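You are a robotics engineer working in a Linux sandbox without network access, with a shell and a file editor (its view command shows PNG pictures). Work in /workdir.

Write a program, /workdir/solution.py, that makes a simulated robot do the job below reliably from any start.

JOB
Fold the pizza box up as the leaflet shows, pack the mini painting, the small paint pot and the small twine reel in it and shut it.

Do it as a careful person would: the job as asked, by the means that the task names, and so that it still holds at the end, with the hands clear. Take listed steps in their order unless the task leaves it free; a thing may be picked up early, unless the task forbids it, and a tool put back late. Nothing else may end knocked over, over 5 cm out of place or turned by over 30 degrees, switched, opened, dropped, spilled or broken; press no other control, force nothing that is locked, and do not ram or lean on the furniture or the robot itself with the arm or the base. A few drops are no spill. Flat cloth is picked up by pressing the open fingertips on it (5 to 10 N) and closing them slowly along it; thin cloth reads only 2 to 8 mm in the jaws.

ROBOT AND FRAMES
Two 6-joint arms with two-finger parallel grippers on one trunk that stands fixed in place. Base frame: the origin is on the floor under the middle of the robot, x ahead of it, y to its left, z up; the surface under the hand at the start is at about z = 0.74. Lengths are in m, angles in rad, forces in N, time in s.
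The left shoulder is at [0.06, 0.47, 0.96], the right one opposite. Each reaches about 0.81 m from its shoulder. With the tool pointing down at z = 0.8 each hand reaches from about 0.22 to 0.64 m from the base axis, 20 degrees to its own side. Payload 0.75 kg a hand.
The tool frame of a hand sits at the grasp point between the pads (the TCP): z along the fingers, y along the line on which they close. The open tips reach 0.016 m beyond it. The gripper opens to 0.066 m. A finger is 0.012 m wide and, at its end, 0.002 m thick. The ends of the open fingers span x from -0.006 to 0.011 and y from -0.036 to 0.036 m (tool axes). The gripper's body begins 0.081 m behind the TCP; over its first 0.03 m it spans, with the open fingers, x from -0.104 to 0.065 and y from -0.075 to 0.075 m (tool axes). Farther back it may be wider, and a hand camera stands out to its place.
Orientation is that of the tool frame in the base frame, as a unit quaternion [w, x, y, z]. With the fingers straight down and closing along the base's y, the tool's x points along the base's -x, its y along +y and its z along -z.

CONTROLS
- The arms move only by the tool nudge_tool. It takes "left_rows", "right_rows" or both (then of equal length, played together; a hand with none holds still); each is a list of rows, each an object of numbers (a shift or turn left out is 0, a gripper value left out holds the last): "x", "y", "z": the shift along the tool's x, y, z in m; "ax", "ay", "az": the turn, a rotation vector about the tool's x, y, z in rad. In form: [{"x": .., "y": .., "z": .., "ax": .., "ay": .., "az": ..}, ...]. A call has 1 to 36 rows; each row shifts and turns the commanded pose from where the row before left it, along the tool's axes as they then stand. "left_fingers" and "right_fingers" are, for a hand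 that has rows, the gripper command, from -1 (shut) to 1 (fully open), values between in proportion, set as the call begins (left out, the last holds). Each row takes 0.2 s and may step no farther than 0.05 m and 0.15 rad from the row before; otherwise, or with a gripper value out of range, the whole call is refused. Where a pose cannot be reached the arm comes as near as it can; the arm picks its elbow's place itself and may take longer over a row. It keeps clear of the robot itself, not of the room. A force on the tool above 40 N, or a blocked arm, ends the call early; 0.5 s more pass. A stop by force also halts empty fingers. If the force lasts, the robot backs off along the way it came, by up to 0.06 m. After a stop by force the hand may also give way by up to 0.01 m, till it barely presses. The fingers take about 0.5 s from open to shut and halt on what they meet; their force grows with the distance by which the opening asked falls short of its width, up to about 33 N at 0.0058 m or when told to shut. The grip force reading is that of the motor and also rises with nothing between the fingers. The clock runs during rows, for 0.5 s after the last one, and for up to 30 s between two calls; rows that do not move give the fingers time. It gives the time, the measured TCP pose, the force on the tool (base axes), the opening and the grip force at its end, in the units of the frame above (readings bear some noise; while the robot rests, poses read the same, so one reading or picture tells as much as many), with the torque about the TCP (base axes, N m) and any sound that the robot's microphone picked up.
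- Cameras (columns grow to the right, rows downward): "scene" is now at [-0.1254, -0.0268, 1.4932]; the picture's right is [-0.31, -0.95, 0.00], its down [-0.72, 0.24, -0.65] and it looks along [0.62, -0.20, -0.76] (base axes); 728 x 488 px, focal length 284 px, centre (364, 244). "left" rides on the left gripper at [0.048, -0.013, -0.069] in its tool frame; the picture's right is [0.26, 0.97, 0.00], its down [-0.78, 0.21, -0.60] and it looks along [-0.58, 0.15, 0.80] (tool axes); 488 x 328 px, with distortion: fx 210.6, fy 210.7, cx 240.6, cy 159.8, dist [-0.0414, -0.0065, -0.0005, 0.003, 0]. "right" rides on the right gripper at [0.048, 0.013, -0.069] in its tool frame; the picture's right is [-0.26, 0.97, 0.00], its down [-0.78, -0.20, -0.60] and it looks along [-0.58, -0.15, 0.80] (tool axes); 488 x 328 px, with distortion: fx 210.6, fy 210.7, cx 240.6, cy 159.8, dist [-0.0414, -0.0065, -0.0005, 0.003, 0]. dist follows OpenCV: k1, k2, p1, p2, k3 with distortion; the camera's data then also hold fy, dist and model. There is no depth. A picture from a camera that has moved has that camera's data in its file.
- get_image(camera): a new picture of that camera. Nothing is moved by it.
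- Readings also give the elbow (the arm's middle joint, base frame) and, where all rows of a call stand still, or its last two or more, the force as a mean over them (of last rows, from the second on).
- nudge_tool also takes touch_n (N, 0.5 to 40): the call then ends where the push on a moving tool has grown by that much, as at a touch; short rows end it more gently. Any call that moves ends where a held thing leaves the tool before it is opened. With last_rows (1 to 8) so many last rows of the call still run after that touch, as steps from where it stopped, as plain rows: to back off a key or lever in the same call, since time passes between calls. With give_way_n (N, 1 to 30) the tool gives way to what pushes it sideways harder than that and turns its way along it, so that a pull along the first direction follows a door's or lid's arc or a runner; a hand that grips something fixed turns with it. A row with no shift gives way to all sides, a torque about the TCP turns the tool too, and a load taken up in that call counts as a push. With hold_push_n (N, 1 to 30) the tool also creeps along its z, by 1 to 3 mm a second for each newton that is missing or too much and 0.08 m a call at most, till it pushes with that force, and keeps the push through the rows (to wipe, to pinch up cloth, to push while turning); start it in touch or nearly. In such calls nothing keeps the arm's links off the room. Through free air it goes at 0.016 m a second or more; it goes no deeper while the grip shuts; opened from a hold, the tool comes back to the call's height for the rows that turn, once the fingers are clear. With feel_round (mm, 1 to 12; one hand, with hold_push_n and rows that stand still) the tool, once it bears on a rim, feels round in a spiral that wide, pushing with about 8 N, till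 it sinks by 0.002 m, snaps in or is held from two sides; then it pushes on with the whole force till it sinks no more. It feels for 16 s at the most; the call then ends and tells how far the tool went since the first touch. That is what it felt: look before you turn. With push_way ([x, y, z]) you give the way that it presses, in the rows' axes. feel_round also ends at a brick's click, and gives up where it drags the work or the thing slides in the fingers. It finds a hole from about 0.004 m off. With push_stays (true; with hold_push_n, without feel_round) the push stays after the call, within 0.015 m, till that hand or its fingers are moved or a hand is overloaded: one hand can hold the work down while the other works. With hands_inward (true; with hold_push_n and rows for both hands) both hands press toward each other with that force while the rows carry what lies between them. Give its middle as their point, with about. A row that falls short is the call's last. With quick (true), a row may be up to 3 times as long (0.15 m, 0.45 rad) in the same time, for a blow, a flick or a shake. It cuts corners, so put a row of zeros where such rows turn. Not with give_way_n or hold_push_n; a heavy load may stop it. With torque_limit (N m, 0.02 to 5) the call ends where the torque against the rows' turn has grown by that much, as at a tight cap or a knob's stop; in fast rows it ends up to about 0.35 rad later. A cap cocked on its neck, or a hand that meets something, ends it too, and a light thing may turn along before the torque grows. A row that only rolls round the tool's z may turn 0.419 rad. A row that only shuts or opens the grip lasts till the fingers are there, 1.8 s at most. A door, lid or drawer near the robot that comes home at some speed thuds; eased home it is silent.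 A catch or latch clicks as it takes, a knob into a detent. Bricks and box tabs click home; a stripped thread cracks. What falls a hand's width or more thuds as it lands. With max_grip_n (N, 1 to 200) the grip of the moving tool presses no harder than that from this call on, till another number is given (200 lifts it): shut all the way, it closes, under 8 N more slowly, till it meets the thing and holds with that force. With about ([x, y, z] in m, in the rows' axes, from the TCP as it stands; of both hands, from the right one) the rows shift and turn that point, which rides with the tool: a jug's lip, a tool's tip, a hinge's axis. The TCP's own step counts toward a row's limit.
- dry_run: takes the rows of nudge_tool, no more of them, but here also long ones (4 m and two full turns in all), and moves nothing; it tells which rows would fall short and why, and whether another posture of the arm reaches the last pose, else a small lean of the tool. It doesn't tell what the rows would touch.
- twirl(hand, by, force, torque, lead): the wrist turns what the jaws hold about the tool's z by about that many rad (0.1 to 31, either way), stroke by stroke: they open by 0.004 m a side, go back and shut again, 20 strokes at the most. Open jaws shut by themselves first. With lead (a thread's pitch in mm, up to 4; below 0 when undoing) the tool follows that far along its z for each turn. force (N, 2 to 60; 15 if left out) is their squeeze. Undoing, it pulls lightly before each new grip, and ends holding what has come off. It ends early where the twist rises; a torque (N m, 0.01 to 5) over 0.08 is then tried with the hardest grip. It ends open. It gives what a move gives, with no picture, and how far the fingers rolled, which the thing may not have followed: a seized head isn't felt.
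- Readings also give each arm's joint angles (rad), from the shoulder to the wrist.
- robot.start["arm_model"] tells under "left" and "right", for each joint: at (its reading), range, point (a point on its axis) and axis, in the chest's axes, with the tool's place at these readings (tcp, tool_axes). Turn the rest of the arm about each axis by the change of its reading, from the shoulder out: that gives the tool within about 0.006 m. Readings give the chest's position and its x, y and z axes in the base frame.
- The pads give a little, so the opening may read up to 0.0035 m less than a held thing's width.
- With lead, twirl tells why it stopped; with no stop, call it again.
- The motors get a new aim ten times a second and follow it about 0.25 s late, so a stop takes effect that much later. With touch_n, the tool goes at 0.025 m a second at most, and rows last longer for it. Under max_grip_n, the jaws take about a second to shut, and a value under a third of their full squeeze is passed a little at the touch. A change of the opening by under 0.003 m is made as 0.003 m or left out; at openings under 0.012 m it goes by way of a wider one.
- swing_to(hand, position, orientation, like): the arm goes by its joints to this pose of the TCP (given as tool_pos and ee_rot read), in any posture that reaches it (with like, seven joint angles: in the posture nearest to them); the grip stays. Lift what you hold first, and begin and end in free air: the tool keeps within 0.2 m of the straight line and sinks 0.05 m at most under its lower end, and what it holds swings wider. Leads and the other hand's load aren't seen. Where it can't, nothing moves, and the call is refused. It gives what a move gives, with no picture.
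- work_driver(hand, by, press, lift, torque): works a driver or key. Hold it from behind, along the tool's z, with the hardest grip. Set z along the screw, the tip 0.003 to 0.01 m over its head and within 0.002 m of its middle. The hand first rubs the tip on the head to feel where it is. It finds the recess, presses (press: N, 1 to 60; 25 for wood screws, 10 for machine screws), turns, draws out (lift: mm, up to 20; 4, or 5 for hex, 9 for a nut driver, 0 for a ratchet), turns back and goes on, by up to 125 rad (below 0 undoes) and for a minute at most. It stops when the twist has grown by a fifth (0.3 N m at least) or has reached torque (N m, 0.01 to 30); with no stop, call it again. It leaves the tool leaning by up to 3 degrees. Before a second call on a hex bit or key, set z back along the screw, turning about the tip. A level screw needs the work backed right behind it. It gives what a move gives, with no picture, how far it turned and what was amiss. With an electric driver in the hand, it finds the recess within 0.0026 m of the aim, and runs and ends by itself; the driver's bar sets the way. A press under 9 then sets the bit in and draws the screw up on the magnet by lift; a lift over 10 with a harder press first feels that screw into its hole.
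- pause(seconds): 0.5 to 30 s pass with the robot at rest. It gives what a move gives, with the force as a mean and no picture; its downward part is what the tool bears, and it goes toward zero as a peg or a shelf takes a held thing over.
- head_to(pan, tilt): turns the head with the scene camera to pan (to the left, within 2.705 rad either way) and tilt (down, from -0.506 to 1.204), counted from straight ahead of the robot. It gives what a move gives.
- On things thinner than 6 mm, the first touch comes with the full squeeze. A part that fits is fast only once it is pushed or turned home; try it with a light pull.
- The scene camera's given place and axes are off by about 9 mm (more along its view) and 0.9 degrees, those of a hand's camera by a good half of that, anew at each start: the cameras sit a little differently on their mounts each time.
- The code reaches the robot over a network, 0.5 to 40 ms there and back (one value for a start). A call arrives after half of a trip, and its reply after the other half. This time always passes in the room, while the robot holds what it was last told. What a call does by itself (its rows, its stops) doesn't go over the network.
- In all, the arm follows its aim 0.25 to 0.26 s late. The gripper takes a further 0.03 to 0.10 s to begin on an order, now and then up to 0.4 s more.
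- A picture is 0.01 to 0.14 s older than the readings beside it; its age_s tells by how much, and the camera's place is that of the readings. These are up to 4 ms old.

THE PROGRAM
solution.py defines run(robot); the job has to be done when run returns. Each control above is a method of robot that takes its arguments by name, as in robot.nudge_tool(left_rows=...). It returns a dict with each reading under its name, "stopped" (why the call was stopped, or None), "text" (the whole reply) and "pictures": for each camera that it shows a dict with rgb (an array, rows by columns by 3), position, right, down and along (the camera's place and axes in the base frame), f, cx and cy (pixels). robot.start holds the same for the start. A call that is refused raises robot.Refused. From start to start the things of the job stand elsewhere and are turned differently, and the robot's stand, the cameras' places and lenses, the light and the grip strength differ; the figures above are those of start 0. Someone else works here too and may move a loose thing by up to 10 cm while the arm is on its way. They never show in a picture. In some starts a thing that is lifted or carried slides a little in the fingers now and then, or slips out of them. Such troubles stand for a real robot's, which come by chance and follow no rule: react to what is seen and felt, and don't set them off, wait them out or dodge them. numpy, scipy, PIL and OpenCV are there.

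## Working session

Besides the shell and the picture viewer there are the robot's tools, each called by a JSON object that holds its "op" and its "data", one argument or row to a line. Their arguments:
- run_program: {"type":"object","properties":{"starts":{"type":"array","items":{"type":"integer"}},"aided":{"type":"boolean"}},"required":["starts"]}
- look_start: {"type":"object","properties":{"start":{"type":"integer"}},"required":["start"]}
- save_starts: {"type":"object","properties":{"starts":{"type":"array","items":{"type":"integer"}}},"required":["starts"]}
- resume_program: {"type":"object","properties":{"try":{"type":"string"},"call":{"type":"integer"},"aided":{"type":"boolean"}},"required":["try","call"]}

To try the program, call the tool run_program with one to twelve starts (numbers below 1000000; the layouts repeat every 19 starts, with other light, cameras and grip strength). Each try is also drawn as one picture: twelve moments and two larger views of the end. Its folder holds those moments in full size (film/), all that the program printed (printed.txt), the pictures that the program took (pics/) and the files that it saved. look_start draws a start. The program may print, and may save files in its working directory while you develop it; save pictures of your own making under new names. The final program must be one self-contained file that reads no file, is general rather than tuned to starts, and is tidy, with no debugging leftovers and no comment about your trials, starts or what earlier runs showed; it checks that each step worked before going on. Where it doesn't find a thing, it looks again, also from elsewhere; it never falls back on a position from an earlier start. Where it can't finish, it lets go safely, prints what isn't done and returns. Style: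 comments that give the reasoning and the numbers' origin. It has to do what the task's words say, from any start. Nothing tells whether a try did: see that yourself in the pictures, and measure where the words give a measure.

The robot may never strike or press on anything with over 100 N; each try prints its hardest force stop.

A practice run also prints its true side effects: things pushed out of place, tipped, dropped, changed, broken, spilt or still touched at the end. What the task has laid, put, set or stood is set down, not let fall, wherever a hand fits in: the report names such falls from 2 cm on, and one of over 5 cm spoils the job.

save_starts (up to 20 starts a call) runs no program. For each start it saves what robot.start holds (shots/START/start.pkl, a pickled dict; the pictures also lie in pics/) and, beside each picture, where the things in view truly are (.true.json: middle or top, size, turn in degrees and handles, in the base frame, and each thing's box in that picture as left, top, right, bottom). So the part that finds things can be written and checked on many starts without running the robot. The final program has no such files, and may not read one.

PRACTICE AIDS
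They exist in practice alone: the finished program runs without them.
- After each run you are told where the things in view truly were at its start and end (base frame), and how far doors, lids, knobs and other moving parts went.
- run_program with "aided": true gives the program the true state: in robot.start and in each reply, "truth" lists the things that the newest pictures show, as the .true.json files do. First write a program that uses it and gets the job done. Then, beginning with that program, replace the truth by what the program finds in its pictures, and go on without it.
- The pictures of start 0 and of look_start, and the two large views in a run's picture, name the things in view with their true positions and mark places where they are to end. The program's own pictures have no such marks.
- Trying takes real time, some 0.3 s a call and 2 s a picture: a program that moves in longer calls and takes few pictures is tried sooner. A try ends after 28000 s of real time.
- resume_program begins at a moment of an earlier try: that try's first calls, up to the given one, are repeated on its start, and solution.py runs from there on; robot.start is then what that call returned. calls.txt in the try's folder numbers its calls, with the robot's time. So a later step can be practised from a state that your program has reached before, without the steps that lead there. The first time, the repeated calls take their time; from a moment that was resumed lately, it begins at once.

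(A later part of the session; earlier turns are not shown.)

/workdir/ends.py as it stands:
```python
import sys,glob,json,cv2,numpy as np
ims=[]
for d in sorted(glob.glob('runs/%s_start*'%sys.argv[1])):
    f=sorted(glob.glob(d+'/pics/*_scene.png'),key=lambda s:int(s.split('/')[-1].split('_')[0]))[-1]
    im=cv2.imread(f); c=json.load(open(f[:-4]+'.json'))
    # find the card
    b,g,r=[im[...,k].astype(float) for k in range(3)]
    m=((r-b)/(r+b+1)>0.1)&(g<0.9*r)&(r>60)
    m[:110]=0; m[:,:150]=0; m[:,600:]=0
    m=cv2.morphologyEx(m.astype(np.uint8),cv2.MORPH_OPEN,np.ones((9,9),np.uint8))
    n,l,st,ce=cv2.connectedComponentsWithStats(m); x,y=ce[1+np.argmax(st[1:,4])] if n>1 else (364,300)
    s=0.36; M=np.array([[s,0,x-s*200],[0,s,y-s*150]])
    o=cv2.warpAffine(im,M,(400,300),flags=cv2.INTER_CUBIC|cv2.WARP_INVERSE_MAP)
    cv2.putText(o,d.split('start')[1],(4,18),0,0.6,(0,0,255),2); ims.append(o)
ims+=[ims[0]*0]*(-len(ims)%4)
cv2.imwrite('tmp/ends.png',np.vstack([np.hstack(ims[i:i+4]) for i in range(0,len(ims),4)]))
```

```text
start 764: the program ran to its end; ended at 1289 s after 908 calls; force stops 5, the hardest at 40 N; side effects: none; picture: runs/133_start764/film.png
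truly, at the start (base frame, m): pizza box middle [0.349, -0.105, 0.741], turned -168.0 degrees; mini painting middle [0.441, 0.211, 0.752], turned -85.0 degrees; pizza box inside top [0.349, -0.107, 0.743], turned -168.0 degrees; small paint pot middle [0.351, 0.203, 0.754], turned -85.0 degrees; small twine reel middle [0.273, 0.196, 0.754], turned -85.0 degrees; pizza box front wall middle [0.325, 0.013, 0.741], turned to -0.0 degrees (shut 90.0, open 0.0); pizza box wall top middle [0.319, 0.04, 0.741], turned to -0.0 degrees (shut 90.0, open 0.0); pizza box left side middle [0.462, -0.081, 0.741], turned to 0.0 degrees (shut 90.0, open 0.0); pizza box right side middle [0.236, -0.128, 0.741], turned to 0.0 degrees (shut 90.0, open 0.0); pizza box inner wall middle [0.313, 0.066, 0.741], turned to 0.0 degrees (shut 90.0, open 0.0); pizza box left front ear middle [0.437, 0.038, 0.741], turned to -0.0 degrees (shut 90.0, open 0.0); pizza box right front ear middle [0.211, -0.009, 0.741], turned to -0.0 degrees (shut 90.0, open 0.0); pizza box back wall middle [0.374, -0.223, 0.741], turned to -0.0 degrees (shut 90.0, open 0.0); kit tray middle [0.361, 0.204, 0.745], turned -85.0 degrees; pizza box left back ear middle [0.487, -0.199, 0.741], turned to 0.0 degrees (shut 90.0, open 0.0); pizza box right back ear middle [0.26, -0.246, 0.741], turned to 0.0 degrees (shut 90.0, open 0.0)
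truly, at the end (base frame, m): pizza box middle [0.338, -0.115, 0.741], turned 179.0 degrees; mini painting middle [0.304, -0.154, 0.751], turned 179.0 degrees; pizza box inside top [0.338, -0.117, 0.743], turned 179.0 degrees; small paint pot middle [0.373, -0.14, 0.753], turned 35.0 degrees; small twine reel middle [0.348, -0.072, 0.753], turned 51.0 degrees; yellow t-shirt middle [0.515, 0.455, 0.762], its own corners (two of the hem, then the upper outer ends) [[0.565, 0.479, 0.743], [0.511, 0.45, 0.742], [0.482, 0.517, 0.741], [0.559, 0.34, 0.741]], the middle of its top edge [0.469, 0.42, 0.742], 22% lying open; kit tray middle [0.361, 0.204, 0.745], turned -85.0 degrees; pizza box back wall middle [0.337, -0.213, 0.766], turned to 87.5 degrees (shut 90.0, open 0.0); pizza box right back ear middle [0.272, -0.207, 0.766], turned to 89.5 degrees (shut 90.0, open 0.0); pizza box left back ear middle [0.401, -0.209, 0.765], turned to 89.5 degrees (shut 90.0, open 0.0)
truly, parts that move: pizza box front wall turns from 90 (shut) to 0 (open) degrees: -0 at the start, -0.7 to 90.6 on the way, 89.5 at the end; pizza box wall top turns from 90 (shut) to 0 (open) degrees: -0 at the start, -0.2 to 97.2 on the way, 80.8 at the end; pizza box left side turns from 90 (shut) to 0 (open) degrees: 0 at the start, 0 to 154.2 on the way, 90.5 at the end; pizza box right side turns from 90 (shut) to 0 (open) degrees: 0 at the start, 0 to 149.3 on the way, 89.6 at the end; pizza box inner wall turns from 90 (shut) to 0 (open) degrees: 0 at the start, 0 to 109.7 on the way, 98.5 at the end; pizza box left front ear turns from 90 (shut) to 0 (open) degrees: -0 at the start, -51.8 to 166.8 on the way, 89.6 at the end; pizza box right front ear turns from 90 (shut) to 0 (open) degrees: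 -0 at the start, -36.5 to 167.3 on the way, 89.6 at the end; pizza box back wall turns from 90 (shut) to 0 (open) degrees: -0 at the start, -0.3 to 90.6 on the way, 87.5 at the end
Done after 92 s: finding the blank
Done after 190 s: the far side wall
Done after 333 s: the near side wall
Done after 392 s: the near back ear
Done after 427 s: the far back ear
Done after 488 s: the far front ear
Done after 546 s: the near front ear
Done after 575 s: the front wall
Done after 643 s: the inner wall
Done after 759 s: the far wing
Done after 910 s: the near wing
Done after 997 s: the flap
Done after 1091 s: the back wall
Done after 1202 s: the packing
Done after 1289 s: shutting the lid
The box is folded, packed and shut.

start 766: the program ran to its end; ended at 1206 s after 849 calls; force stops 1, the hardest at 40 N; side effects: none; picture: runs/133_start766/film.png
truly, at the start (base frame, m): pizza box middle [0.381, -0.15, 0.741], turned 161.0 degrees; mini painting middle [0.47, 0.118, 0.752], turned 88.0 degrees; pizza box inside top [0.38, -0.151, 0.743], turned 161.0 degrees; small paint pot middle [0.56, 0.116, 0.754], turned 88.0 degrees; small twine reel middle [0.638, 0.114, 0.754], turned 88.0 degrees; pizza box inner wall middle [0.438, 0.016, 0.741], turned to 0.0 degrees (shut 90.0, open 0.0); pizza box right side middle [0.271, -0.112, 0.741], turned to 0.0 degrees (shut 90.0, open 0.0); kit tray middle [0.55, 0.116, 0.745], turned 88.0 degrees; pizza box right front ear middle [0.311, 0.004, 0.741], turned to -0.0 degrees (shut 90.0, open 0.0); pizza box wall top middle [0.429, -0.01, 0.741], turned to -0.0 degrees (shut 90.0, open 0.0); pizza box front wall middle [0.42, -0.036, 0.741], turned to -0.0 degrees (shut 90.0, open 0.0); pizza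 box back wall middle [0.341, -0.264, 0.741], turned to -0.0 degrees (shut 90.0, open 0.0); pizza box right back ear middle [0.232, -0.226, 0.741], turned to 0.0 degrees (shut 90.0, open 0.0); pizza box left side middle [0.49, -0.187, 0.741], turned to 0.0 degrees (shut 90.0, open 0.0); yellow t-shirt middle [0.515, 0.405, 0.762], its own corners (two of the hem, then the upper outer ends) [[0.565, 0.429, 0.743], [0.511, 0.4, 0.742], [0.482, 0.467, 0.741], [0.559, 0.29, 0.741]], the middle of its top edge [0.469, 0.37, 0.742], 22% lying open; pizza box left front ear middle [0.53, -0.072, 0.741], turned to -0.0 degrees (shut 90.0, open 0.0)
truly, at the end (base frame, m): pizza box middle [0.355, -0.045, 0.741], turned 174.0 degrees; mini painting middle [0.32, -0.074, 0.751], turned -7.0 degrees; pizza box inside top [0.355, -0.047, 0.743], turned 174.0 degrees; small paint pot middle [0.389, -0.069, 0.753], turned 129.0 degrees; small twine reel middle [0.368, -0.003, 0.753], turned 143.0 degrees; yellow t-shirt middle [0.515, 0.405, 0.762], its own corners (two of the hem, then the upper outer ends) [[0.565, 0.429, 0.743], [0.511, 0.4, 0.742], [0.482, 0.467, 0.741], [0.559, 0.29, 0.741]], the middle of its top edge [0.469, 0.37, 0.742], 22% lying open
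truly, parts that move: pizza box inner wall turns from 90 (shut) to 0 (open) degrees: 0 at the start, 0 to 109.9 on the way, 98.3 at the end; pizza box right side turns from 90 (shut) to 0 (open) degrees: 0 at the start, 0 to 150.1 on the way, 89.5 at the end; pizza box right front ear turns from 90 (shut) to 0 (open) degrees: -0 at the start, -31.7 to 164.5 on the way, 89.6 at the end; pizza box wall top turns from 90 (shut) to 0 (open) degrees: -0 at the start, -0.2 to 97.3 on the way, 80.8 at the end; pizza box front wall turns from 90 (shut) to 0 (open) degrees: -0 at the start, -0.2 to 90.6 on the way, 89.5 at the end; pizza box back wall turns from 90 (shut) to 0 (open) degrees: -0 at the start, -0.3 to 90.6 on the way, 88.6 at the end; pizza box right back ear turns from 90 (shut) to 0 (open) degrees: 0 at the start, -32.1 to 172 on the way, 91 at the end; pizza box left side turns from 90 (shut) to 0 (open) degrees: 0 at the start, 0 to 149.9 on the way, 89.5 at the end
Done after 81 s: finding the blank
Done after 179 s: the far side wall
Done after 306 s: the near side wall
Done after 367 s: the near back ear
Done after 403 s: the far back ear
Done after 442 s: the far front ear
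Done after 503 s: the near front ear
Done after 533 s: the front wall
Done after 599 s: the inner wall
Done after 716 s: the far wing
Done after 827 s: the near wing
Done after 932 s: the flap
Done after 1016 s: the back wall
Done after 1142 s: the packing
Done after 1206 s: shutting the lid
The box is folded, packed and shut.

start 767: the program ran to its end; ended at 1290 s after 890 calls; force stops 6, the hardest at 40 N; side effects: none; picture: runs/133_start767/film.png
truly, at the start (base frame, m): pizza box middle [0.327, -0.166, 0.741], turned 173.0 degrees; mini painting middle [0.442, 0.168, 0.752], turned -75.0 degrees; pizza box inside top [0.327, -0.167, 0.743], turned 173.0 degrees; small paint pot middle [0.355, 0.145, 0.754], turned -75.0 degrees; small twine reel middle [0.28, 0.125, 0.754], turned -75.0 degrees; kit tray middle [0.365, 0.148, 0.745], turned -75.0 degrees; pizza box inner wall middle [0.349, 0.008, 0.741], turned to 0.0 degrees (shut 90.0, open 0.0); pizza box front wall middle [0.342, -0.046, 0.741], turned to -0.0 degrees (shut 90.0, open 0.0); pizza box wall top middle [0.346, -0.019, 0.741], turned to -0.0 degrees (shut 90.0, open 0.0); pizza box right side middle [0.212, -0.151, 0.741], turned to 0.0 degrees (shut 90.0, open 0.0); pizza box left side middle [0.442, -0.18, 0.741], turned to 0.0 degrees (shut 90.0, open 0.0); pizza box right front ear middle [0.228, -0.03, 0.741], turned to -0.0 degrees (shut 90.0, open 0.0); pizza box left front ear middle [0.457, -0.059, 0.741], turned to -0.0 degrees (shut 90.0, open 0.0); pizza box back wall middle [0.312, -0.285, 0.741], turned to -0.0 degrees (shut 90.0, open 0.0); pizza box right back ear middle [0.197, -0.27, 0.741], turned to 0.0 degrees (shut 90.0, open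 0.0); pizza box left back ear middle [0.427, -0.299, 0.741], turned to 0.0 degrees (shut 90.0, open 0.0)
truly, at the end (base frame, m): pizza box middle [0.315, -0.167, 0.741], turned 169.0 degrees; mini painting middle [0.28, -0.194, 0.751], turned 170.0 degrees; pizza box inside top [0.315, -0.169, 0.743], turned 169.0 degrees; small paint pot middle [0.346, -0.196, 0.753], turned 19.0 degrees; small twine reel middle [0.331, -0.12, 0.753], turned -40.0 degrees; yellow t-shirt middle [0.515, 0.405, 0.762], its own corners (two of the hem, then the upper outer ends) [[0.566, 0.428, 0.743], [0.511, 0.399, 0.742], [0.483, 0.467, 0.741], [0.559, 0.29, 0.741]], the middle of its top edge [0.47, 0.37, 0.742], 22% lying open; pizza box back wall middle [0.297, -0.263, 0.766], turned to 87.5 degrees (shut 90.0, open 0.0); pizza box left back ear middle [0.361, -0.272, 0.766], turned to 89.5 degrees (shut 90.0, open 0.0); pizza box right back ear middle [0.234, -0.247, 0.766], turned to 89.6 degrees (shut 90.0, open 0.0); pizza box lid middle [0.314, -0.174, 0.786], turned to 94.5 degrees (shut 90.0, open 0.0)
truly, parts that move: pizza box inner wall turns from 90 (shut) to 0 (open) degrees: 0 at the start, 0 to 108.7 on the way, 96.7 at the end; pizza box front wall turns from 90 (shut) to 0 (open) degrees: -0 at the start, -0.4 to 90.6 on the way, 89.5 at the end; pizza box wall top turns from 90 (shut) to 0 (open) degrees: -0 at the start, -0.2 to 97.3 on the way, 82.4 at the end; pizza box right side turns from 90 (shut) to 0 (open) degrees: 0 at the start, 0 to 146.2 on the way, 89.6 at the end; pizza box left side turns from 90 (shut) to 0 (open) degrees: 0 at the start, 0 to 152.2 on the way, 89.6 at the end; pizza box right front ear turns from 90 (shut) to 0 (open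) degrees: -0 at the start, -25.8 to 166.5 on the way, 89.6 at the end; pizza box left front ear turns from 90 (shut) to 0 (open) degrees: -0 at the start, -43.8 to 166.5 on the way, 89.6 at the end; pizza box back wall turns from 90 (shut) to 0 (open) degrees: -0 at the start, -0.4 to 90.6 on the way, 87.5 at the end
Done after 102 s: finding the blank
Done after 198 s: the far side wall
Done after 361 s: the near side wall
Done after 400 s: the near back ear
Done after 436 s: the far back ear
Done after 497 s: the far front ear
Done after 557 s: the near front ear
Done after 586 s: the front wall
Done after 657 s: the inner wall
Done after 776 s: the far wing
Done after 913 s: the near wing
Done after 996 s: the flap
Done after 1092 s: the back wall
Done after 1202 s: the packing
Done after 1290 s: shutting the lid
The box is folded, packed and shut.

start 770: the program ran to its end; ended at 1203 s after 838 calls; force stops 0; side effects: none; picture: runs/133_start770/film.png
truly, at the start (base frame, m): pizza box middle [0.386, -0.138, 0.741], turned 179.0 degrees; mini painting middle [0.401, 0.235, 0.752], turned 72.0 degrees; pizza box inside top [0.386, -0.139, 0.743], turned 179.0 degrees; small paint pot middle [0.487, 0.207, 0.754], turned 72.0 degrees; small twine reel middle [0.561, 0.183, 0.754], turned 72.0 degrees; pizza box front wall middle [0.388, -0.017, 0.741], turned to -0.0 degrees (shut 90.0, open 0.0); pizza box right front ear middle [0.272, -0.013, 0.741], turned to -0.0 degrees (shut 90.0, open 0.0); pizza box wall top middle [0.388, 0.01, 0.741], turned to -0.0 degrees (shut 90.0, open 0.0); pizza box right side middle [0.27, -0.135, 0.741], turned to 0.0 degrees (shut 90.0, open 0.0); pizza box inner wall middle [0.389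, 0.037, 0.741], turned to 0.0 degrees (shut 90.0, open 0.0); kit tray middle [0.477, 0.21, 0.745], turned 72.0 degrees; pizza box left front ear middle [0.503, -0.017, 0.741], turned to -0.0 degrees (shut 90.0, open 0.0); pizza box left side middle [0.501, -0.14, 0.741], turned to 0.0 degrees (shut 90.0, open 0.0); pizza box back wall middle [0.383, -0.258, 0.741], turned to -0.0 degrees (shut 90.0, open 0.0); pizza box right back ear middle [0.268, -0.256, 0.741], turned to 0.0 degrees (shut 90.0, open 0.0); pizza box left back ear middle [0.499, -0.26, 0.741], turned to 0.0 degrees (shut 90.0, open 0.0)
truly, at the end (base frame, m): pizza box middle [0.327, -0.081, 0.741], turned -180.0 degrees; mini painting middle [0.294, -0.121, 0.751], turned -3.0 degrees; pizza box inside top [0.327, -0.083, 0.743], turned -180.0 degrees; small paint pot middle [0.366, -0.112, 0.753], turned 11.0 degrees; small twine reel middle [0.335, -0.036, 0.753], turned 27.0 degrees; yellow t-shirt middle [0.565, 0.455, 0.762], its own corners (two of the hem, then the upper outer ends) [[0.616, 0.478, 0.743], [0.561, 0.449, 0.742], [0.533, 0.517, 0.741], [0.609, 0.34, 0.741]], the middle of its top edge [0.52, 0.42, 0.742], 22% lying open
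truly, parts that move: pizza box front wall turns from 90 (shut) to 0 (open) degrees: -0 at the start, -0.3 to 90.6 on the way, 89.5 at the end; pizza box right front ear turns from 90 (shut) to 0 (open) degrees: -0 at the start, -35 to 166.5 on the way, 89.6 at the end; pizza box wall top turns from 90 (shut) to 0 (open) degrees: -0 at the start, -0.2 to 97.5 on the way, 80.4 at the end; pizza box right side turns from 90 (shut) to 0 (open) degrees: 0 at the start, 0 to 150.8 on the way, 89.5 at the end; pizza box inner wall turns from 90 (shut) to 0 (open) degrees: 0 at the start, 0 to 109.9 on the way, 98.6 at the end; pizza box left front ear turns from 90 (shut) to 0 (open) degrees: -0 at the start, -30.8 to 166.5 on the way, 89.6 at the end; pizza box left side turns from 90 (shut) to 0 (open) degrees: 0 at the start, 0 to 149.6 on the way, 89.5 at the end; pizza box back wall turns from 90 (shut) to 0 (open) degrees: -0 at the start, -0.6 to 90.6 on the way, 88.7 at the end
Done after 89 s: finding the blank
Done after 189 s: the far side wall
Done after 303 s: the near side wall
Done after 364 s: the near back ear
Done after 399 s: the far back ear
Done after 461 s: the far front ear
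Done after 521 s: the near front ear
Done after 550 s: the front wall
Done after 616 s: the inner wall
Done after 732 s: the far wing
Done after 842 s: the near wing
Done after 908 s: the flap
Done after 1010 s: the back wall
Done after 1113 s: the packing
Done after 1203 s: shutting the lid
The box is folded, packed and shut.

start 772: the program ran to its end; ended at 1360 s after 971 calls; force stops 5, the hardest at 44 N; side effects: none; picture: runs/133_start772/film.png
truly, at the start (base frame, m): pizza box middle [0.368, -0.109, 0.741], turned 165.0 degrees; mini painting middle [0.455, 0.193, 0.752], turned -92.0 degrees; pizza box inside top [0.367, -0.11, 0.743], turned 165.0 degrees; small paint pot middle [0.365, 0.197, 0.754], turned -92.0 degrees; small twine reel middle [0.288, 0.199, 0.754], turned -92.0 degrees; kit tray middle [0.375, 0.196, 0.745], turned -92.0 degrees; pizza box inner wall middle [0.412, 0.06, 0.741], turned to 0.0 degrees (shut 90.0, open 0.0); pizza box right side middle [0.256, -0.079, 0.741], turned to 0.0 degrees (shut 90.0, open 0.0); pizza box wall top middle [0.406, 0.034, 0.741], turned to -0.0 degrees (shut 90.0, open 0.0); yellow t-shirt middle [0.515, 0.455, 0.762], its own corners (two of the hem, then the upper outer ends) [[0.566, 0.478, 0.743], [0.511, 0.449, 0.742], [0.483, 0.517, 0.741], [0.559, 0.34, 0.741]], the middle of its top edge [0.47, 0.42, 0.742], 22% lying open; pizza box right front ear middle [0.287, 0.039, 0.741], turned to -0.0 degrees (shut 90.0, open 0.0); pizza box right back ear middle [0.226, -0.196, 0.741], turned to 0.0 degrees (shut 90.0, open 0.0); pizza box front wall middle [0.399, 0.008, 0.741], turned to -0.0 degrees (shut 90.0, open 0.0); pizza box back wall middle [0.337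, -0.226, 0.741], turned to -0.0 degrees (shut 90.0, open 0.0); pizza box left side middle [0.48, -0.138, 0.741], turned to 0.0 degrees (shut 90.0, open 0.0); pizza box left front ear middle [0.511, -0.02, 0.741], turned to -0.0 degrees (shut 90.0, open 0.0)
truly, at the end (base frame, m): pizza box middle [0.352, -0.131, 0.741], turned 172.0 degrees; mini painting middle [0.315, -0.163, 0.751], turned 169.0 degrees; pizza box inside top [0.352, -0.132, 0.743], turned 172.0 degrees; small paint pot middle [0.382, -0.161, 0.753], turned 20.0 degrees; small twine reel middle [0.367, -0.083, 0.753], turned 96.0 degrees; yellow t-shirt middle [0.515, 0.455, 0.762], its own corners (two of the hem, then the upper outer ends) [[0.566, 0.478, 0.743], [0.511, 0.449, 0.742], [0.483, 0.517, 0.741], [0.559, 0.34, 0.741]], the middle of its top edge [0.47, 0.42, 0.742], 22% lying open; pizza box back wall middle [0.338, -0.227, 0.766], turned to 88.6 degrees (shut 90.0, open 0.0); kit tray middle [0.375, 0.196, 0.745], turned -92.0 degrees; pizza box right back ear middle [0.275, -0.214, 0.766], turned to 91.0 degrees (shut 90.0, open 0.0); pizza box left back ear middle [0.403, -0.231, 0.766], turned to 91.0 degrees (shut 90.0, open 0.0)
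truly, parts that move: pizza box inner wall turns from 90 (shut) to 0 (open) degrees: 0 at the start, -0.1 to 110.1 on the way, 98.5 at the end; pizza box right side turns from 90 (shut) to 0 (open) degrees: 0 at the start, 0 to 148.5 on the way, 89.5 at the end; pizza box wall top turns from 90 (shut) to 0 (open) degrees: -0 at the start, -0.2 to 97.1 on the way, 80.6 at the end; pizza box right front ear turns from 90 (shut) to 0 (open) degrees: -0 at the start, -31.5 to 165.2 on the way, 89.6 at the end; pizza box right back ear turns from 90 (shut) to 0 (open) degrees: 0 at the start, -31.6 to 172 on the way, 91 at the end; pizza box front wall turns from 90 (shut) to 0 (open) degrees: -0 at the start, -0 to 90.9 on the way, 89.5 at the end; pizza box back wall turns from 90 (shut) to 0 (open) degrees: -0 at the start, -0.5 to 90.6 on the way, 88.6 at the end; pizza box left side turns from 90 (shut) to 0 (open) degrees: 0 at the start, 0 to 147.9 on the way, 89.5 at the end
Done after 90 s: finding the blank
Done after 209 s: the far side wall
Done after 417 s: the near side wall
Done after 476 s: the near back ear
Done after 512 s: the far back ear
Done after 572 s: the far front ear
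Done after 635 s: the near front ear
Done after 695 s: the front wall
Done after 758 s: the inner wall
Done after 872 s: the far wing
Done after 980 s: the near wing
Done after 1067 s: the flap
Done after 1160 s: the back wall
Done after 1273 s: the packing
Done after 1360 s: shutting the lid
The box is folded, packed and shut.

start 773: the program ran to its end; ended at 1339 s after 928 calls; force stops 6, the hardest at 40 N; side effects: none; picture: runs/133_start773/film.png
truly, at the start (base frame, m): pizza box middle [0.385, -0.135, 0.741], turned 176.0 degrees; mini painting middle [0.361, 0.185, 0.752], turned 99.0 degrees; pizza box inside top [0.385, -0.137, 0.743], turned 176.0 degrees; small paint pot middle [0.45, 0.2, 0.754], turned 99.0 degrees; small twine reel middle [0.527, 0.213, 0.754], turned 99.0 degrees; kit tray middle [0.44, 0.198, 0.745], turned 99.0 degrees; pizza box right side middle [0.27, -0.127, 0.741], turned to 0.0 degrees (shut 90.0, open 0.0); pizza box inner wall middle [0.397, 0.04, 0.741], turned to 0.0 degrees (shut 90.0, open 0.0); pizza box front wall middle [0.393, -0.014, 0.741], turned to -0.0 degrees (shut 90.0, open 0.0); pizza box right front ear middle [0.278, -0.005, 0.741], turned to -0.0 degrees (shut 90.0, open 0.0); pizza box wall top middle [0.395, 0.013, 0.741], turned to -0.0 degrees (shut 90.0, open 0.0); pizza box back wall middle [0.377, -0.255, 0.741], turned to -0.0 degrees (shut 90.0, open 0.0); pizza box right back ear middle [0.262, -0.247, 0.741], turned to 0.0 degrees (shut 90.0, open 0.0); pizza box left side middle [0.501, -0.143, 0.741], turned to 0.0 degrees (shut 90.0, open 0.0); pizza box left front ear middle [0.509, -0.02, 0.741], turned to -0.0 degrees (shut 90.0, open 0.0); yellow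 t-shirt middle [0.515, 0.455, 0.762], its own corners (two of the hem, then the upper outer ends) [[0.566, 0.478, 0.743], [0.511, 0.449, 0.742], [0.483, 0.517, 0.741], [0.559, 0.34, 0.741]], the middle of its top edge [0.47, 0.42, 0.742], 22% lying open
truly, at the end (base frame, m): pizza box middle [0.347, -0.131, 0.741], turned 168.0 degrees; mini painting middle [0.309, -0.158, 0.751], turned 167.0 degrees; pizza box inside top [0.346, -0.133, 0.743], turned 168.0 degrees; small paint pot middle [0.38, -0.162, 0.753], turned 44.0 degrees; small twine reel middle [0.363, -0.091, 0.753], turned 13.0 degrees; yellow t-shirt middle [0.515, 0.455, 0.762], its own corners (two of the hem, then the upper outer ends) [[0.566, 0.478, 0.743], [0.511, 0.449, 0.742], [0.483, 0.517, 0.741], [0.559, 0.34, 0.741]], the middle of its top edge [0.47, 0.42, 0.742], 22% lying open; pizza box back wall middle [0.326, -0.227, 0.766], turned to 87.8 degrees (shut 90.0, open 0.0); pizza box left back ear middle [0.39, -0.236, 0.766], turned to 90.1 degrees (shut 90.0, open 0.0); pizza box right back ear middle [0.264, -0.209, 0.766], turned to 89.8 degrees (shut 90.0, open 0.0); kit tray middle [0.44, 0.198, 0.745], turned 99.0 degrees
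truly, parts that move: pizza box right side turns from 90 (shut) to 0 (open) degrees: 0 at the start, 0 to 147 on the way, 89.6 at the end; pizza box inner wall turns from 90 (shut) to 0 (open) degrees: 0 at the start, -0.1 to 110.5 on the way, 98.6 at the end; pizza box front wall turns from 90 (shut) to 0 (open) degrees: -0 at the start, -1.8 to 90.8 on the way, 89.5 at the end; pizza box right front ear turns from 90 (shut) to 0 (open) degrees: -0 at the start, -30 to 165 on the way, 89.6 at the end; pizza box wall top turns from 90 (shut) to 0 (open) degrees: -0 at the start, -0.2 to 97.1 on the way, 80.5 at the end; pizza box back wall turns from 90 (shut) to 0 (open) degrees: -0 at the start, -0.6 to 90.6 on the way, 87.8 at the end; pizza box right back ear turns from 90 (shut) to 0 (open) degrees: 0 at the start, -29.9 to 172 on the way, 89.8 at the end; pizza box left side turns from 90 (shut) to 0 (open) degrees: 0 at the start, 0 to 146.9 on the way, 89.6 at the end
Done after 92 s: finding the blank
Done after 190 s: the far side wall
Done after 368 s: the near side wall
Done after 429 s: the near back ear
Done after 465 s: the far back ear
Done after 526 s: the far front ear
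Done after 587 s: the near front ear
Done after 616 s: the front wall
Done after 687 s: the inner wall
Done after 804 s: the far wing
Done after 943 s: the near wing
Done after 1031 s: the flap
Done after 1126 s: the back wall
Done after 1250 s: the packing
Done after 1339 s: shutting the lid
The box is folded, packed and shut.

start 774: the program ran to its end; ended at 1485 s after 1050 calls; force stops 7, the hardest at 40 N; side effects: none; picture: runs/133_start774/film.png
truly, at the start (base frame, m): pizza box middle [0.323, -0.203, 0.741], turned -179.0 degrees; mini painting middle [0.564, 0.121, 0.752], turned -72.0 degrees; pizza box inside top [0.323, -0.204, 0.743], turned -179.0 degrees; small paint pot middle [0.478, 0.093, 0.754], turned -72.0 degrees; small twine reel middle [0.404, 0.069, 0.754], turned -72.0 degrees; pizza box inner wall middle [0.32, -0.028, 0.741], turned to 0.0 degrees (shut 90.0, open 0.0); kit tray middle [0.488, 0.096, 0.745], turned -72.0 degrees; pizza box wall top middle [0.32, -0.055, 0.741], turned to -0.0 degrees (shut 90.0, open 0.0); pizza box front wall middle [0.321, -0.082, 0.741], turned to -0.0 degrees (shut 90.0, open 0.0); pizza box left front ear middle [0.436, -0.078, 0.741], turned to -0.0 degrees (shut 90.0, open 0.0); pizza box right side middle [0.208, -0.205, 0.741], turned to 0.0 degrees (shut 90.0, open 0.0); pizza box right front ear middle [0.205, -0.083, 0.741], turned to -0.0 degrees (shut 90.0, open 0.0); pizza box left side middle [0.439, -0.2, 0.741], turned to 0.0 degrees (shut 90.0, open 0.0); pizza box back wall middle [0.326, -0.323, 0.741], turned to -0.0 degrees (shut 90.0, open 0.0); pizza box right back ear middle [0.21, -0.325, 0.741], turned to 0.0 degrees (shut 90.0, open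 0.0); pizza box left back ear middle [0.441, -0.321, 0.741], turned to 0.0 degrees (shut 90.0, open 0.0)
truly, at the end (base frame, m): pizza box middle [0.304, -0.078, 0.741], turned 171.0 degrees; mini painting middle [0.269, -0.104, 0.751], turned 170.0 degrees; pizza box inside top [0.304, -0.08, 0.743], turned 171.0 degrees; small paint pot middle [0.334, -0.107, 0.753], turned -112.0 degrees; small twine reel middle [0.318, -0.031, 0.753], turned -97.0 degrees; yellow t-shirt middle [0.515, 0.355, 0.762], its own corners (two of the hem, then the upper outer ends) [[0.565, 0.379, 0.743], [0.511, 0.35, 0.742], [0.482, 0.417, 0.741], [0.559, 0.24, 0.741]], the middle of its top edge [0.47, 0.32, 0.742], 22% lying open
truly, parts that move: pizza box inner wall turns from 90 (shut) to 0 (open) degrees: 0 at the start, 0 to 109.4 on the way, 97.7 at the end; pizza box wall top turns from 90 (shut) to 0 (open) degrees: -0 at the start, -0.2 to 97.2 on the way, 81.3 at the end; pizza box front wall turns from 90 (shut) to 0 (open) degrees: -0 at the start, -0.3 to 90.7 on the way, 89.5 at the end; pizza box left front ear turns from 90 (shut) to 0 (open) degrees: -0 at the start, -27.8 to 167.5 on the way, 89.6 at the end; pizza box right side turns from 90 (shut) to 0 (open) degrees: 0 at the start, 0 to 148.6 on the way, 89.6 at the end; pizza box right front ear turns from 90 (shut) to 0 (open) degrees: -0 at the start, -33.6 to 165.5 on the way, 89.6 at the end; pizza box left side turns from 90 (shut) to 0 (open) degrees: 0 at the start, 0 to 148.9 on the way, 89.6 at the end; pizza box back wall turns from 90 (shut) to 0 (open) degrees: -0 at the start, -0.4 to 90.6 on the way, 88.2 at the end
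Done after 80 s: finding the blank
Done after 217 s: the far side wall
Done after 401 s: the near side wall
Done after 442 s: the near back ear
Done after 479 s: the far back ear
Done after 540 s: the far front ear
Done after 598 s: the near front ear
Done after 651 s: the front wall
Done after 755 s: the inner wall
Done after 947 s: the far wing
Done after 1114 s: the near wing
Done after 1205 s: the flap
Done after 1291 s: the back wall
Done after 1421 s: the packing
Done after 1485 s: shutting the lid
The box is folded, packed and shut.

start 776: the program ran to its end; ended at 1257 s after 893 calls; force stops 2, the hardest at 40 N; side effects: none; picture: runs/133_start776/film.png
truly, at the start (base frame, m): pizza box middle [0.347, -0.064, 0.741], turned -171.0 degrees; mini painting middle [0.573, 0.232, 0.752], turned -118.0 degrees; pizza box inside top [0.348, -0.066, 0.743], turned -171.0 degrees; small paint pot middle [0.494, 0.275, 0.754], turned -118.0 degrees; small twine reel middle [0.426, 0.312, 0.754], turned -118.0 degrees; pizza box right side middle [0.233, -0.081, 0.741], turned to 0.0 degrees (shut 90.0, open 0.0); pizza box front wall middle [0.329, 0.056, 0.741], turned to -0.0 degrees (shut 90.0, open 0.0); pizza box right front ear middle [0.215, 0.04, 0.741], turned to -0.0 degrees (shut 90.0, open 0.0); pizza box wall top middle [0.325, 0.083, 0.741], turned to -0.0 degrees (shut 90.0, open 0.0); pizza box inner wall middle [0.321, 0.109, 0.741], turned to 0.0 degrees (shut 90.0, open 0.0); pizza box back wall middle [0.365, -0.183, 0.741], turned to -0.0 degrees (shut 90.0, open 0.0); pizza box right back ear middle [0.251, -0.2, 0.741], turned to 0.0 degrees (shut 90.0, open 0.0); pizza box left side middle [0.462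, -0.047, 0.741], turned to 0.0 degrees (shut 90.0, open 0.0); pizza box left front ear middle [0.443, 0.074, 0.741], turned to -0.0 degrees (shut 90.0, open 0.0); kit tray middle [0.503, 0.27, 0.745], turned -118.0 degrees; pizza box left back ear middle [0.479, -0.166, 0.741], turned to 0.0 degrees (shut 90.0, open 0.0)
truly, at the end (base frame, m): pizza box middle [0.335, -0.039, 0.741], turned 171.0 degrees; mini painting middle [0.298, -0.058, 0.751], turned 171.0 degrees; pizza box inside top [0.335, -0.041, 0.743], turned 171.0 degrees; small paint pot middle [0.367, -0.063, 0.753], turned 113.0 degrees; small twine reel middle [0.352, 0.006, 0.753], turned 7.0 degrees; yellow t-shirt middle [0.515, 0.505, 0.762], its own corners (two of the hem, then the upper outer ends) [[0.566, 0.528, 0.743], [0.511, 0.499, 0.742], [0.483, 0.567, 0.741], [0.559, 0.39, 0.741]], the middle of its top edge [0.47, 0.47, 0.742], 22% lying open; kit tray middle [0.503, 0.27, 0.745], turned -118.0 degrees
truly, parts that move: pizza box right side turns from 90 (shut) to 0 (open) degrees: 0 at the start, 0 to 145.6 on the way, 89.6 at the end; pizza box front wall turns from 90 (shut) to 0 (open) degrees: -0 at the start, -0 to 91.5 on the way, 89.5 at the end; pizza box right front ear turns from 90 (shut) to 0 (open) degrees: -0 at the start, -25.4 to 164.9 on the way, 89.6 at the end; pizza box wall top turns from 90 (shut) to 0 (open) degrees: -0 at the start, -0.2 to 97.2 on the way, 81.2 at the end; pizza box inner wall turns from 90 (shut) to 0 (open) degrees: 0 at the start, 0 to 109.9 on the way, 97.9 at the end; pizza box back wall turns from 90 (shut) to 0 (open) degrees: -0 at the start, -0.4 to 90.5 on the way, 87.5 at the end; pizza box right back ear turns from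 90 (shut) to 0 (open) degrees: 0 at the start, -25.4 to 172 on the way, 89.7 at the end; pizza box left side turns from 90 (shut) to 0 (open) degrees: 0 at the start, 0 to 148.3 on the way, 89.6 at the end
Done after 95 s: finding the blank
Done after 232 s: the far side wall
Done after 386 s: the near side wall
Done after 443 s: the near back ear
Done after 478 s: the far back ear
Done after 538 s: the far front ear
Done after 595 s: the near front ear
Done after 623 s: the front wall
Done after 686 s: the inner wall
Done after 804 s: the far wing
Done after 914 s: the near wing
Done after 983 s: the flap
Done after 1084 s: the back wall
Done after 1195 s: the packing
Done after 1257 s: shutting the lid
The box is folded, packed and shut.

start 778: the program ran to its end; ended at 1329 s after 931 calls; force stops 4, the hardest at 40 N; side effects: none; picture: runs/133_start778/film.png
truly, at the start (base frame, m): pizza box middle [0.5, -0.242, 0.741], turned 178.0 degrees; mini painting middle [0.53, 0.095, 0.752], turned -110.0 degrees; pizza box inside top [0.5, -0.244, 0.743], turned 178.0 degrees; small paint pot middle [0.445, 0.125, 0.754], turned -110.0 degrees; small twine reel middle [0.372, 0.152, 0.754], turned -110.0 degrees; pizza box right side middle [0.384, -0.237, 0.741], turned to 0.0 degrees (shut 90.0, open 0.0); pizza box right back ear middle [0.38, -0.357, 0.741], turned to 0.0 degrees (shut 90.0, open 0.0); pizza box back wall middle [0.495, -0.363, 0.741], turned to -0.0 degrees (shut 90.0, open 0.0); pizza box front wall middle [0.505, -0.121, 0.741], turned to -0.0 degrees (shut 90.0, open 0.0); pizza box right front ear middle [0.39, -0.115, 0.741], turned to -0.0 degrees (shut 90.0, open 0.0); pizza box wall top middle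 [0.506, -0.094, 0.741], turned to -0.0 degrees (shut 90.0, open 0.0); pizza box left side middle [0.615, -0.247, 0.741], turned to 0.0 degrees (shut 90.0, open 0.0); pizza box inner wall middle [0.507, -0.067, 0.741], turned to 0.0 degrees (shut 90.0, open 0.0); pizza box left back ear middle [0.61, -0.367, 0.741], turned to 0.0 degrees (shut 90.0, open 0.0); pizza box left front ear middle [0.62, -0.124, 0.741], turned to -0.0 degrees (shut 90.0, open 0.0); pizza box lid middle [0.49, -0.478, 0.741], turned to 0.0 degrees (shut 90.0, open 0.0)
truly, at the end (base frame, m): pizza box middle [0.33, -0.153, 0.741], turned 178.0 degrees; mini painting middle [0.298, -0.185, 0.751], turned 177.0 degrees; pizza box inside top [0.33, -0.154, 0.743], turned 178.0 degrees; small paint pot middle [0.363, -0.181, 0.753], turned -6.0 degrees; small twine reel middle [0.341, -0.107, 0.753], turned 143.0 degrees; pizza box back wall middle [0.326, -0.25, 0.766], turned to 87.9 degrees (shut 90.0, open 0.0); pizza box right back ear middle [0.261, -0.243, 0.766], turned to 90.2 degrees (shut 90.0, open 0.0); pizza box left back ear middle [0.391, -0.248, 0.766], turned to 90.2 degrees (shut 90.0, open 0.0)
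truly, parts that move: pizza box right side turns from 90 (shut) to 0 (open) degrees: 0 at the start, 0 to 145.6 on the way, 89.6 at the end; pizza box right back ear turns from 90 (shut) to 0 (open) degrees: 0 at the start, -25.9 to 172 on the way, 90.2 at the end; pizza box back wall turns from 90 (shut) to 0 (open) degrees: -0 at the start, -0.4 to 90.6 on the way, 87.9 at the end; pizza box front wall turns from 90 (shut) to 0 (open) degrees: -0 at the start, -0 to 92 on the way, 89.5 at the end; pizza box right front ear turns from 90 (shut) to 0 (open) degrees: -0 at the start, -25.7 to 166.4 on the way, 89.6 at the end; pizza box wall top turns from 90 (shut) to 0 (open) degrees: -0 at the start, -0.2 to 97.4 on the way, 82 at the end; pizza box left side turns from 90 (shut) to 0 (open) degrees: 0 at the start, 0 to 149.2 on the way, 89.6 at the end; pizza box inner wall turns from 90 (shut) to 0 (open) degrees: 0 at the start, -0.1 to 110.5 on the way, 97.2 at the end
Done after 79 s: finding the blank
Done after 245 s: the far side wall
Done after 378 s: the near side wall
Done after 439 s: the near back ear
Done after 505 s: the far back ear
Done after 566 s: the far front ear
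Done after 624 s: the near front ear
Done after 652 s: the front wall
Done after 717 s: the inner wall
Done after 838 s: the far wing
Done after 971 s: the near wing
Done after 1036 s: the flap
Done after 1126 s: the back wall
Done after 1239 s: the packing
Done after 1329 s: shutting the lid
The box is folded, packed and shut.
```

```bash
cd /workdir && python3 ends.py 133
```

```text
(no output)
```

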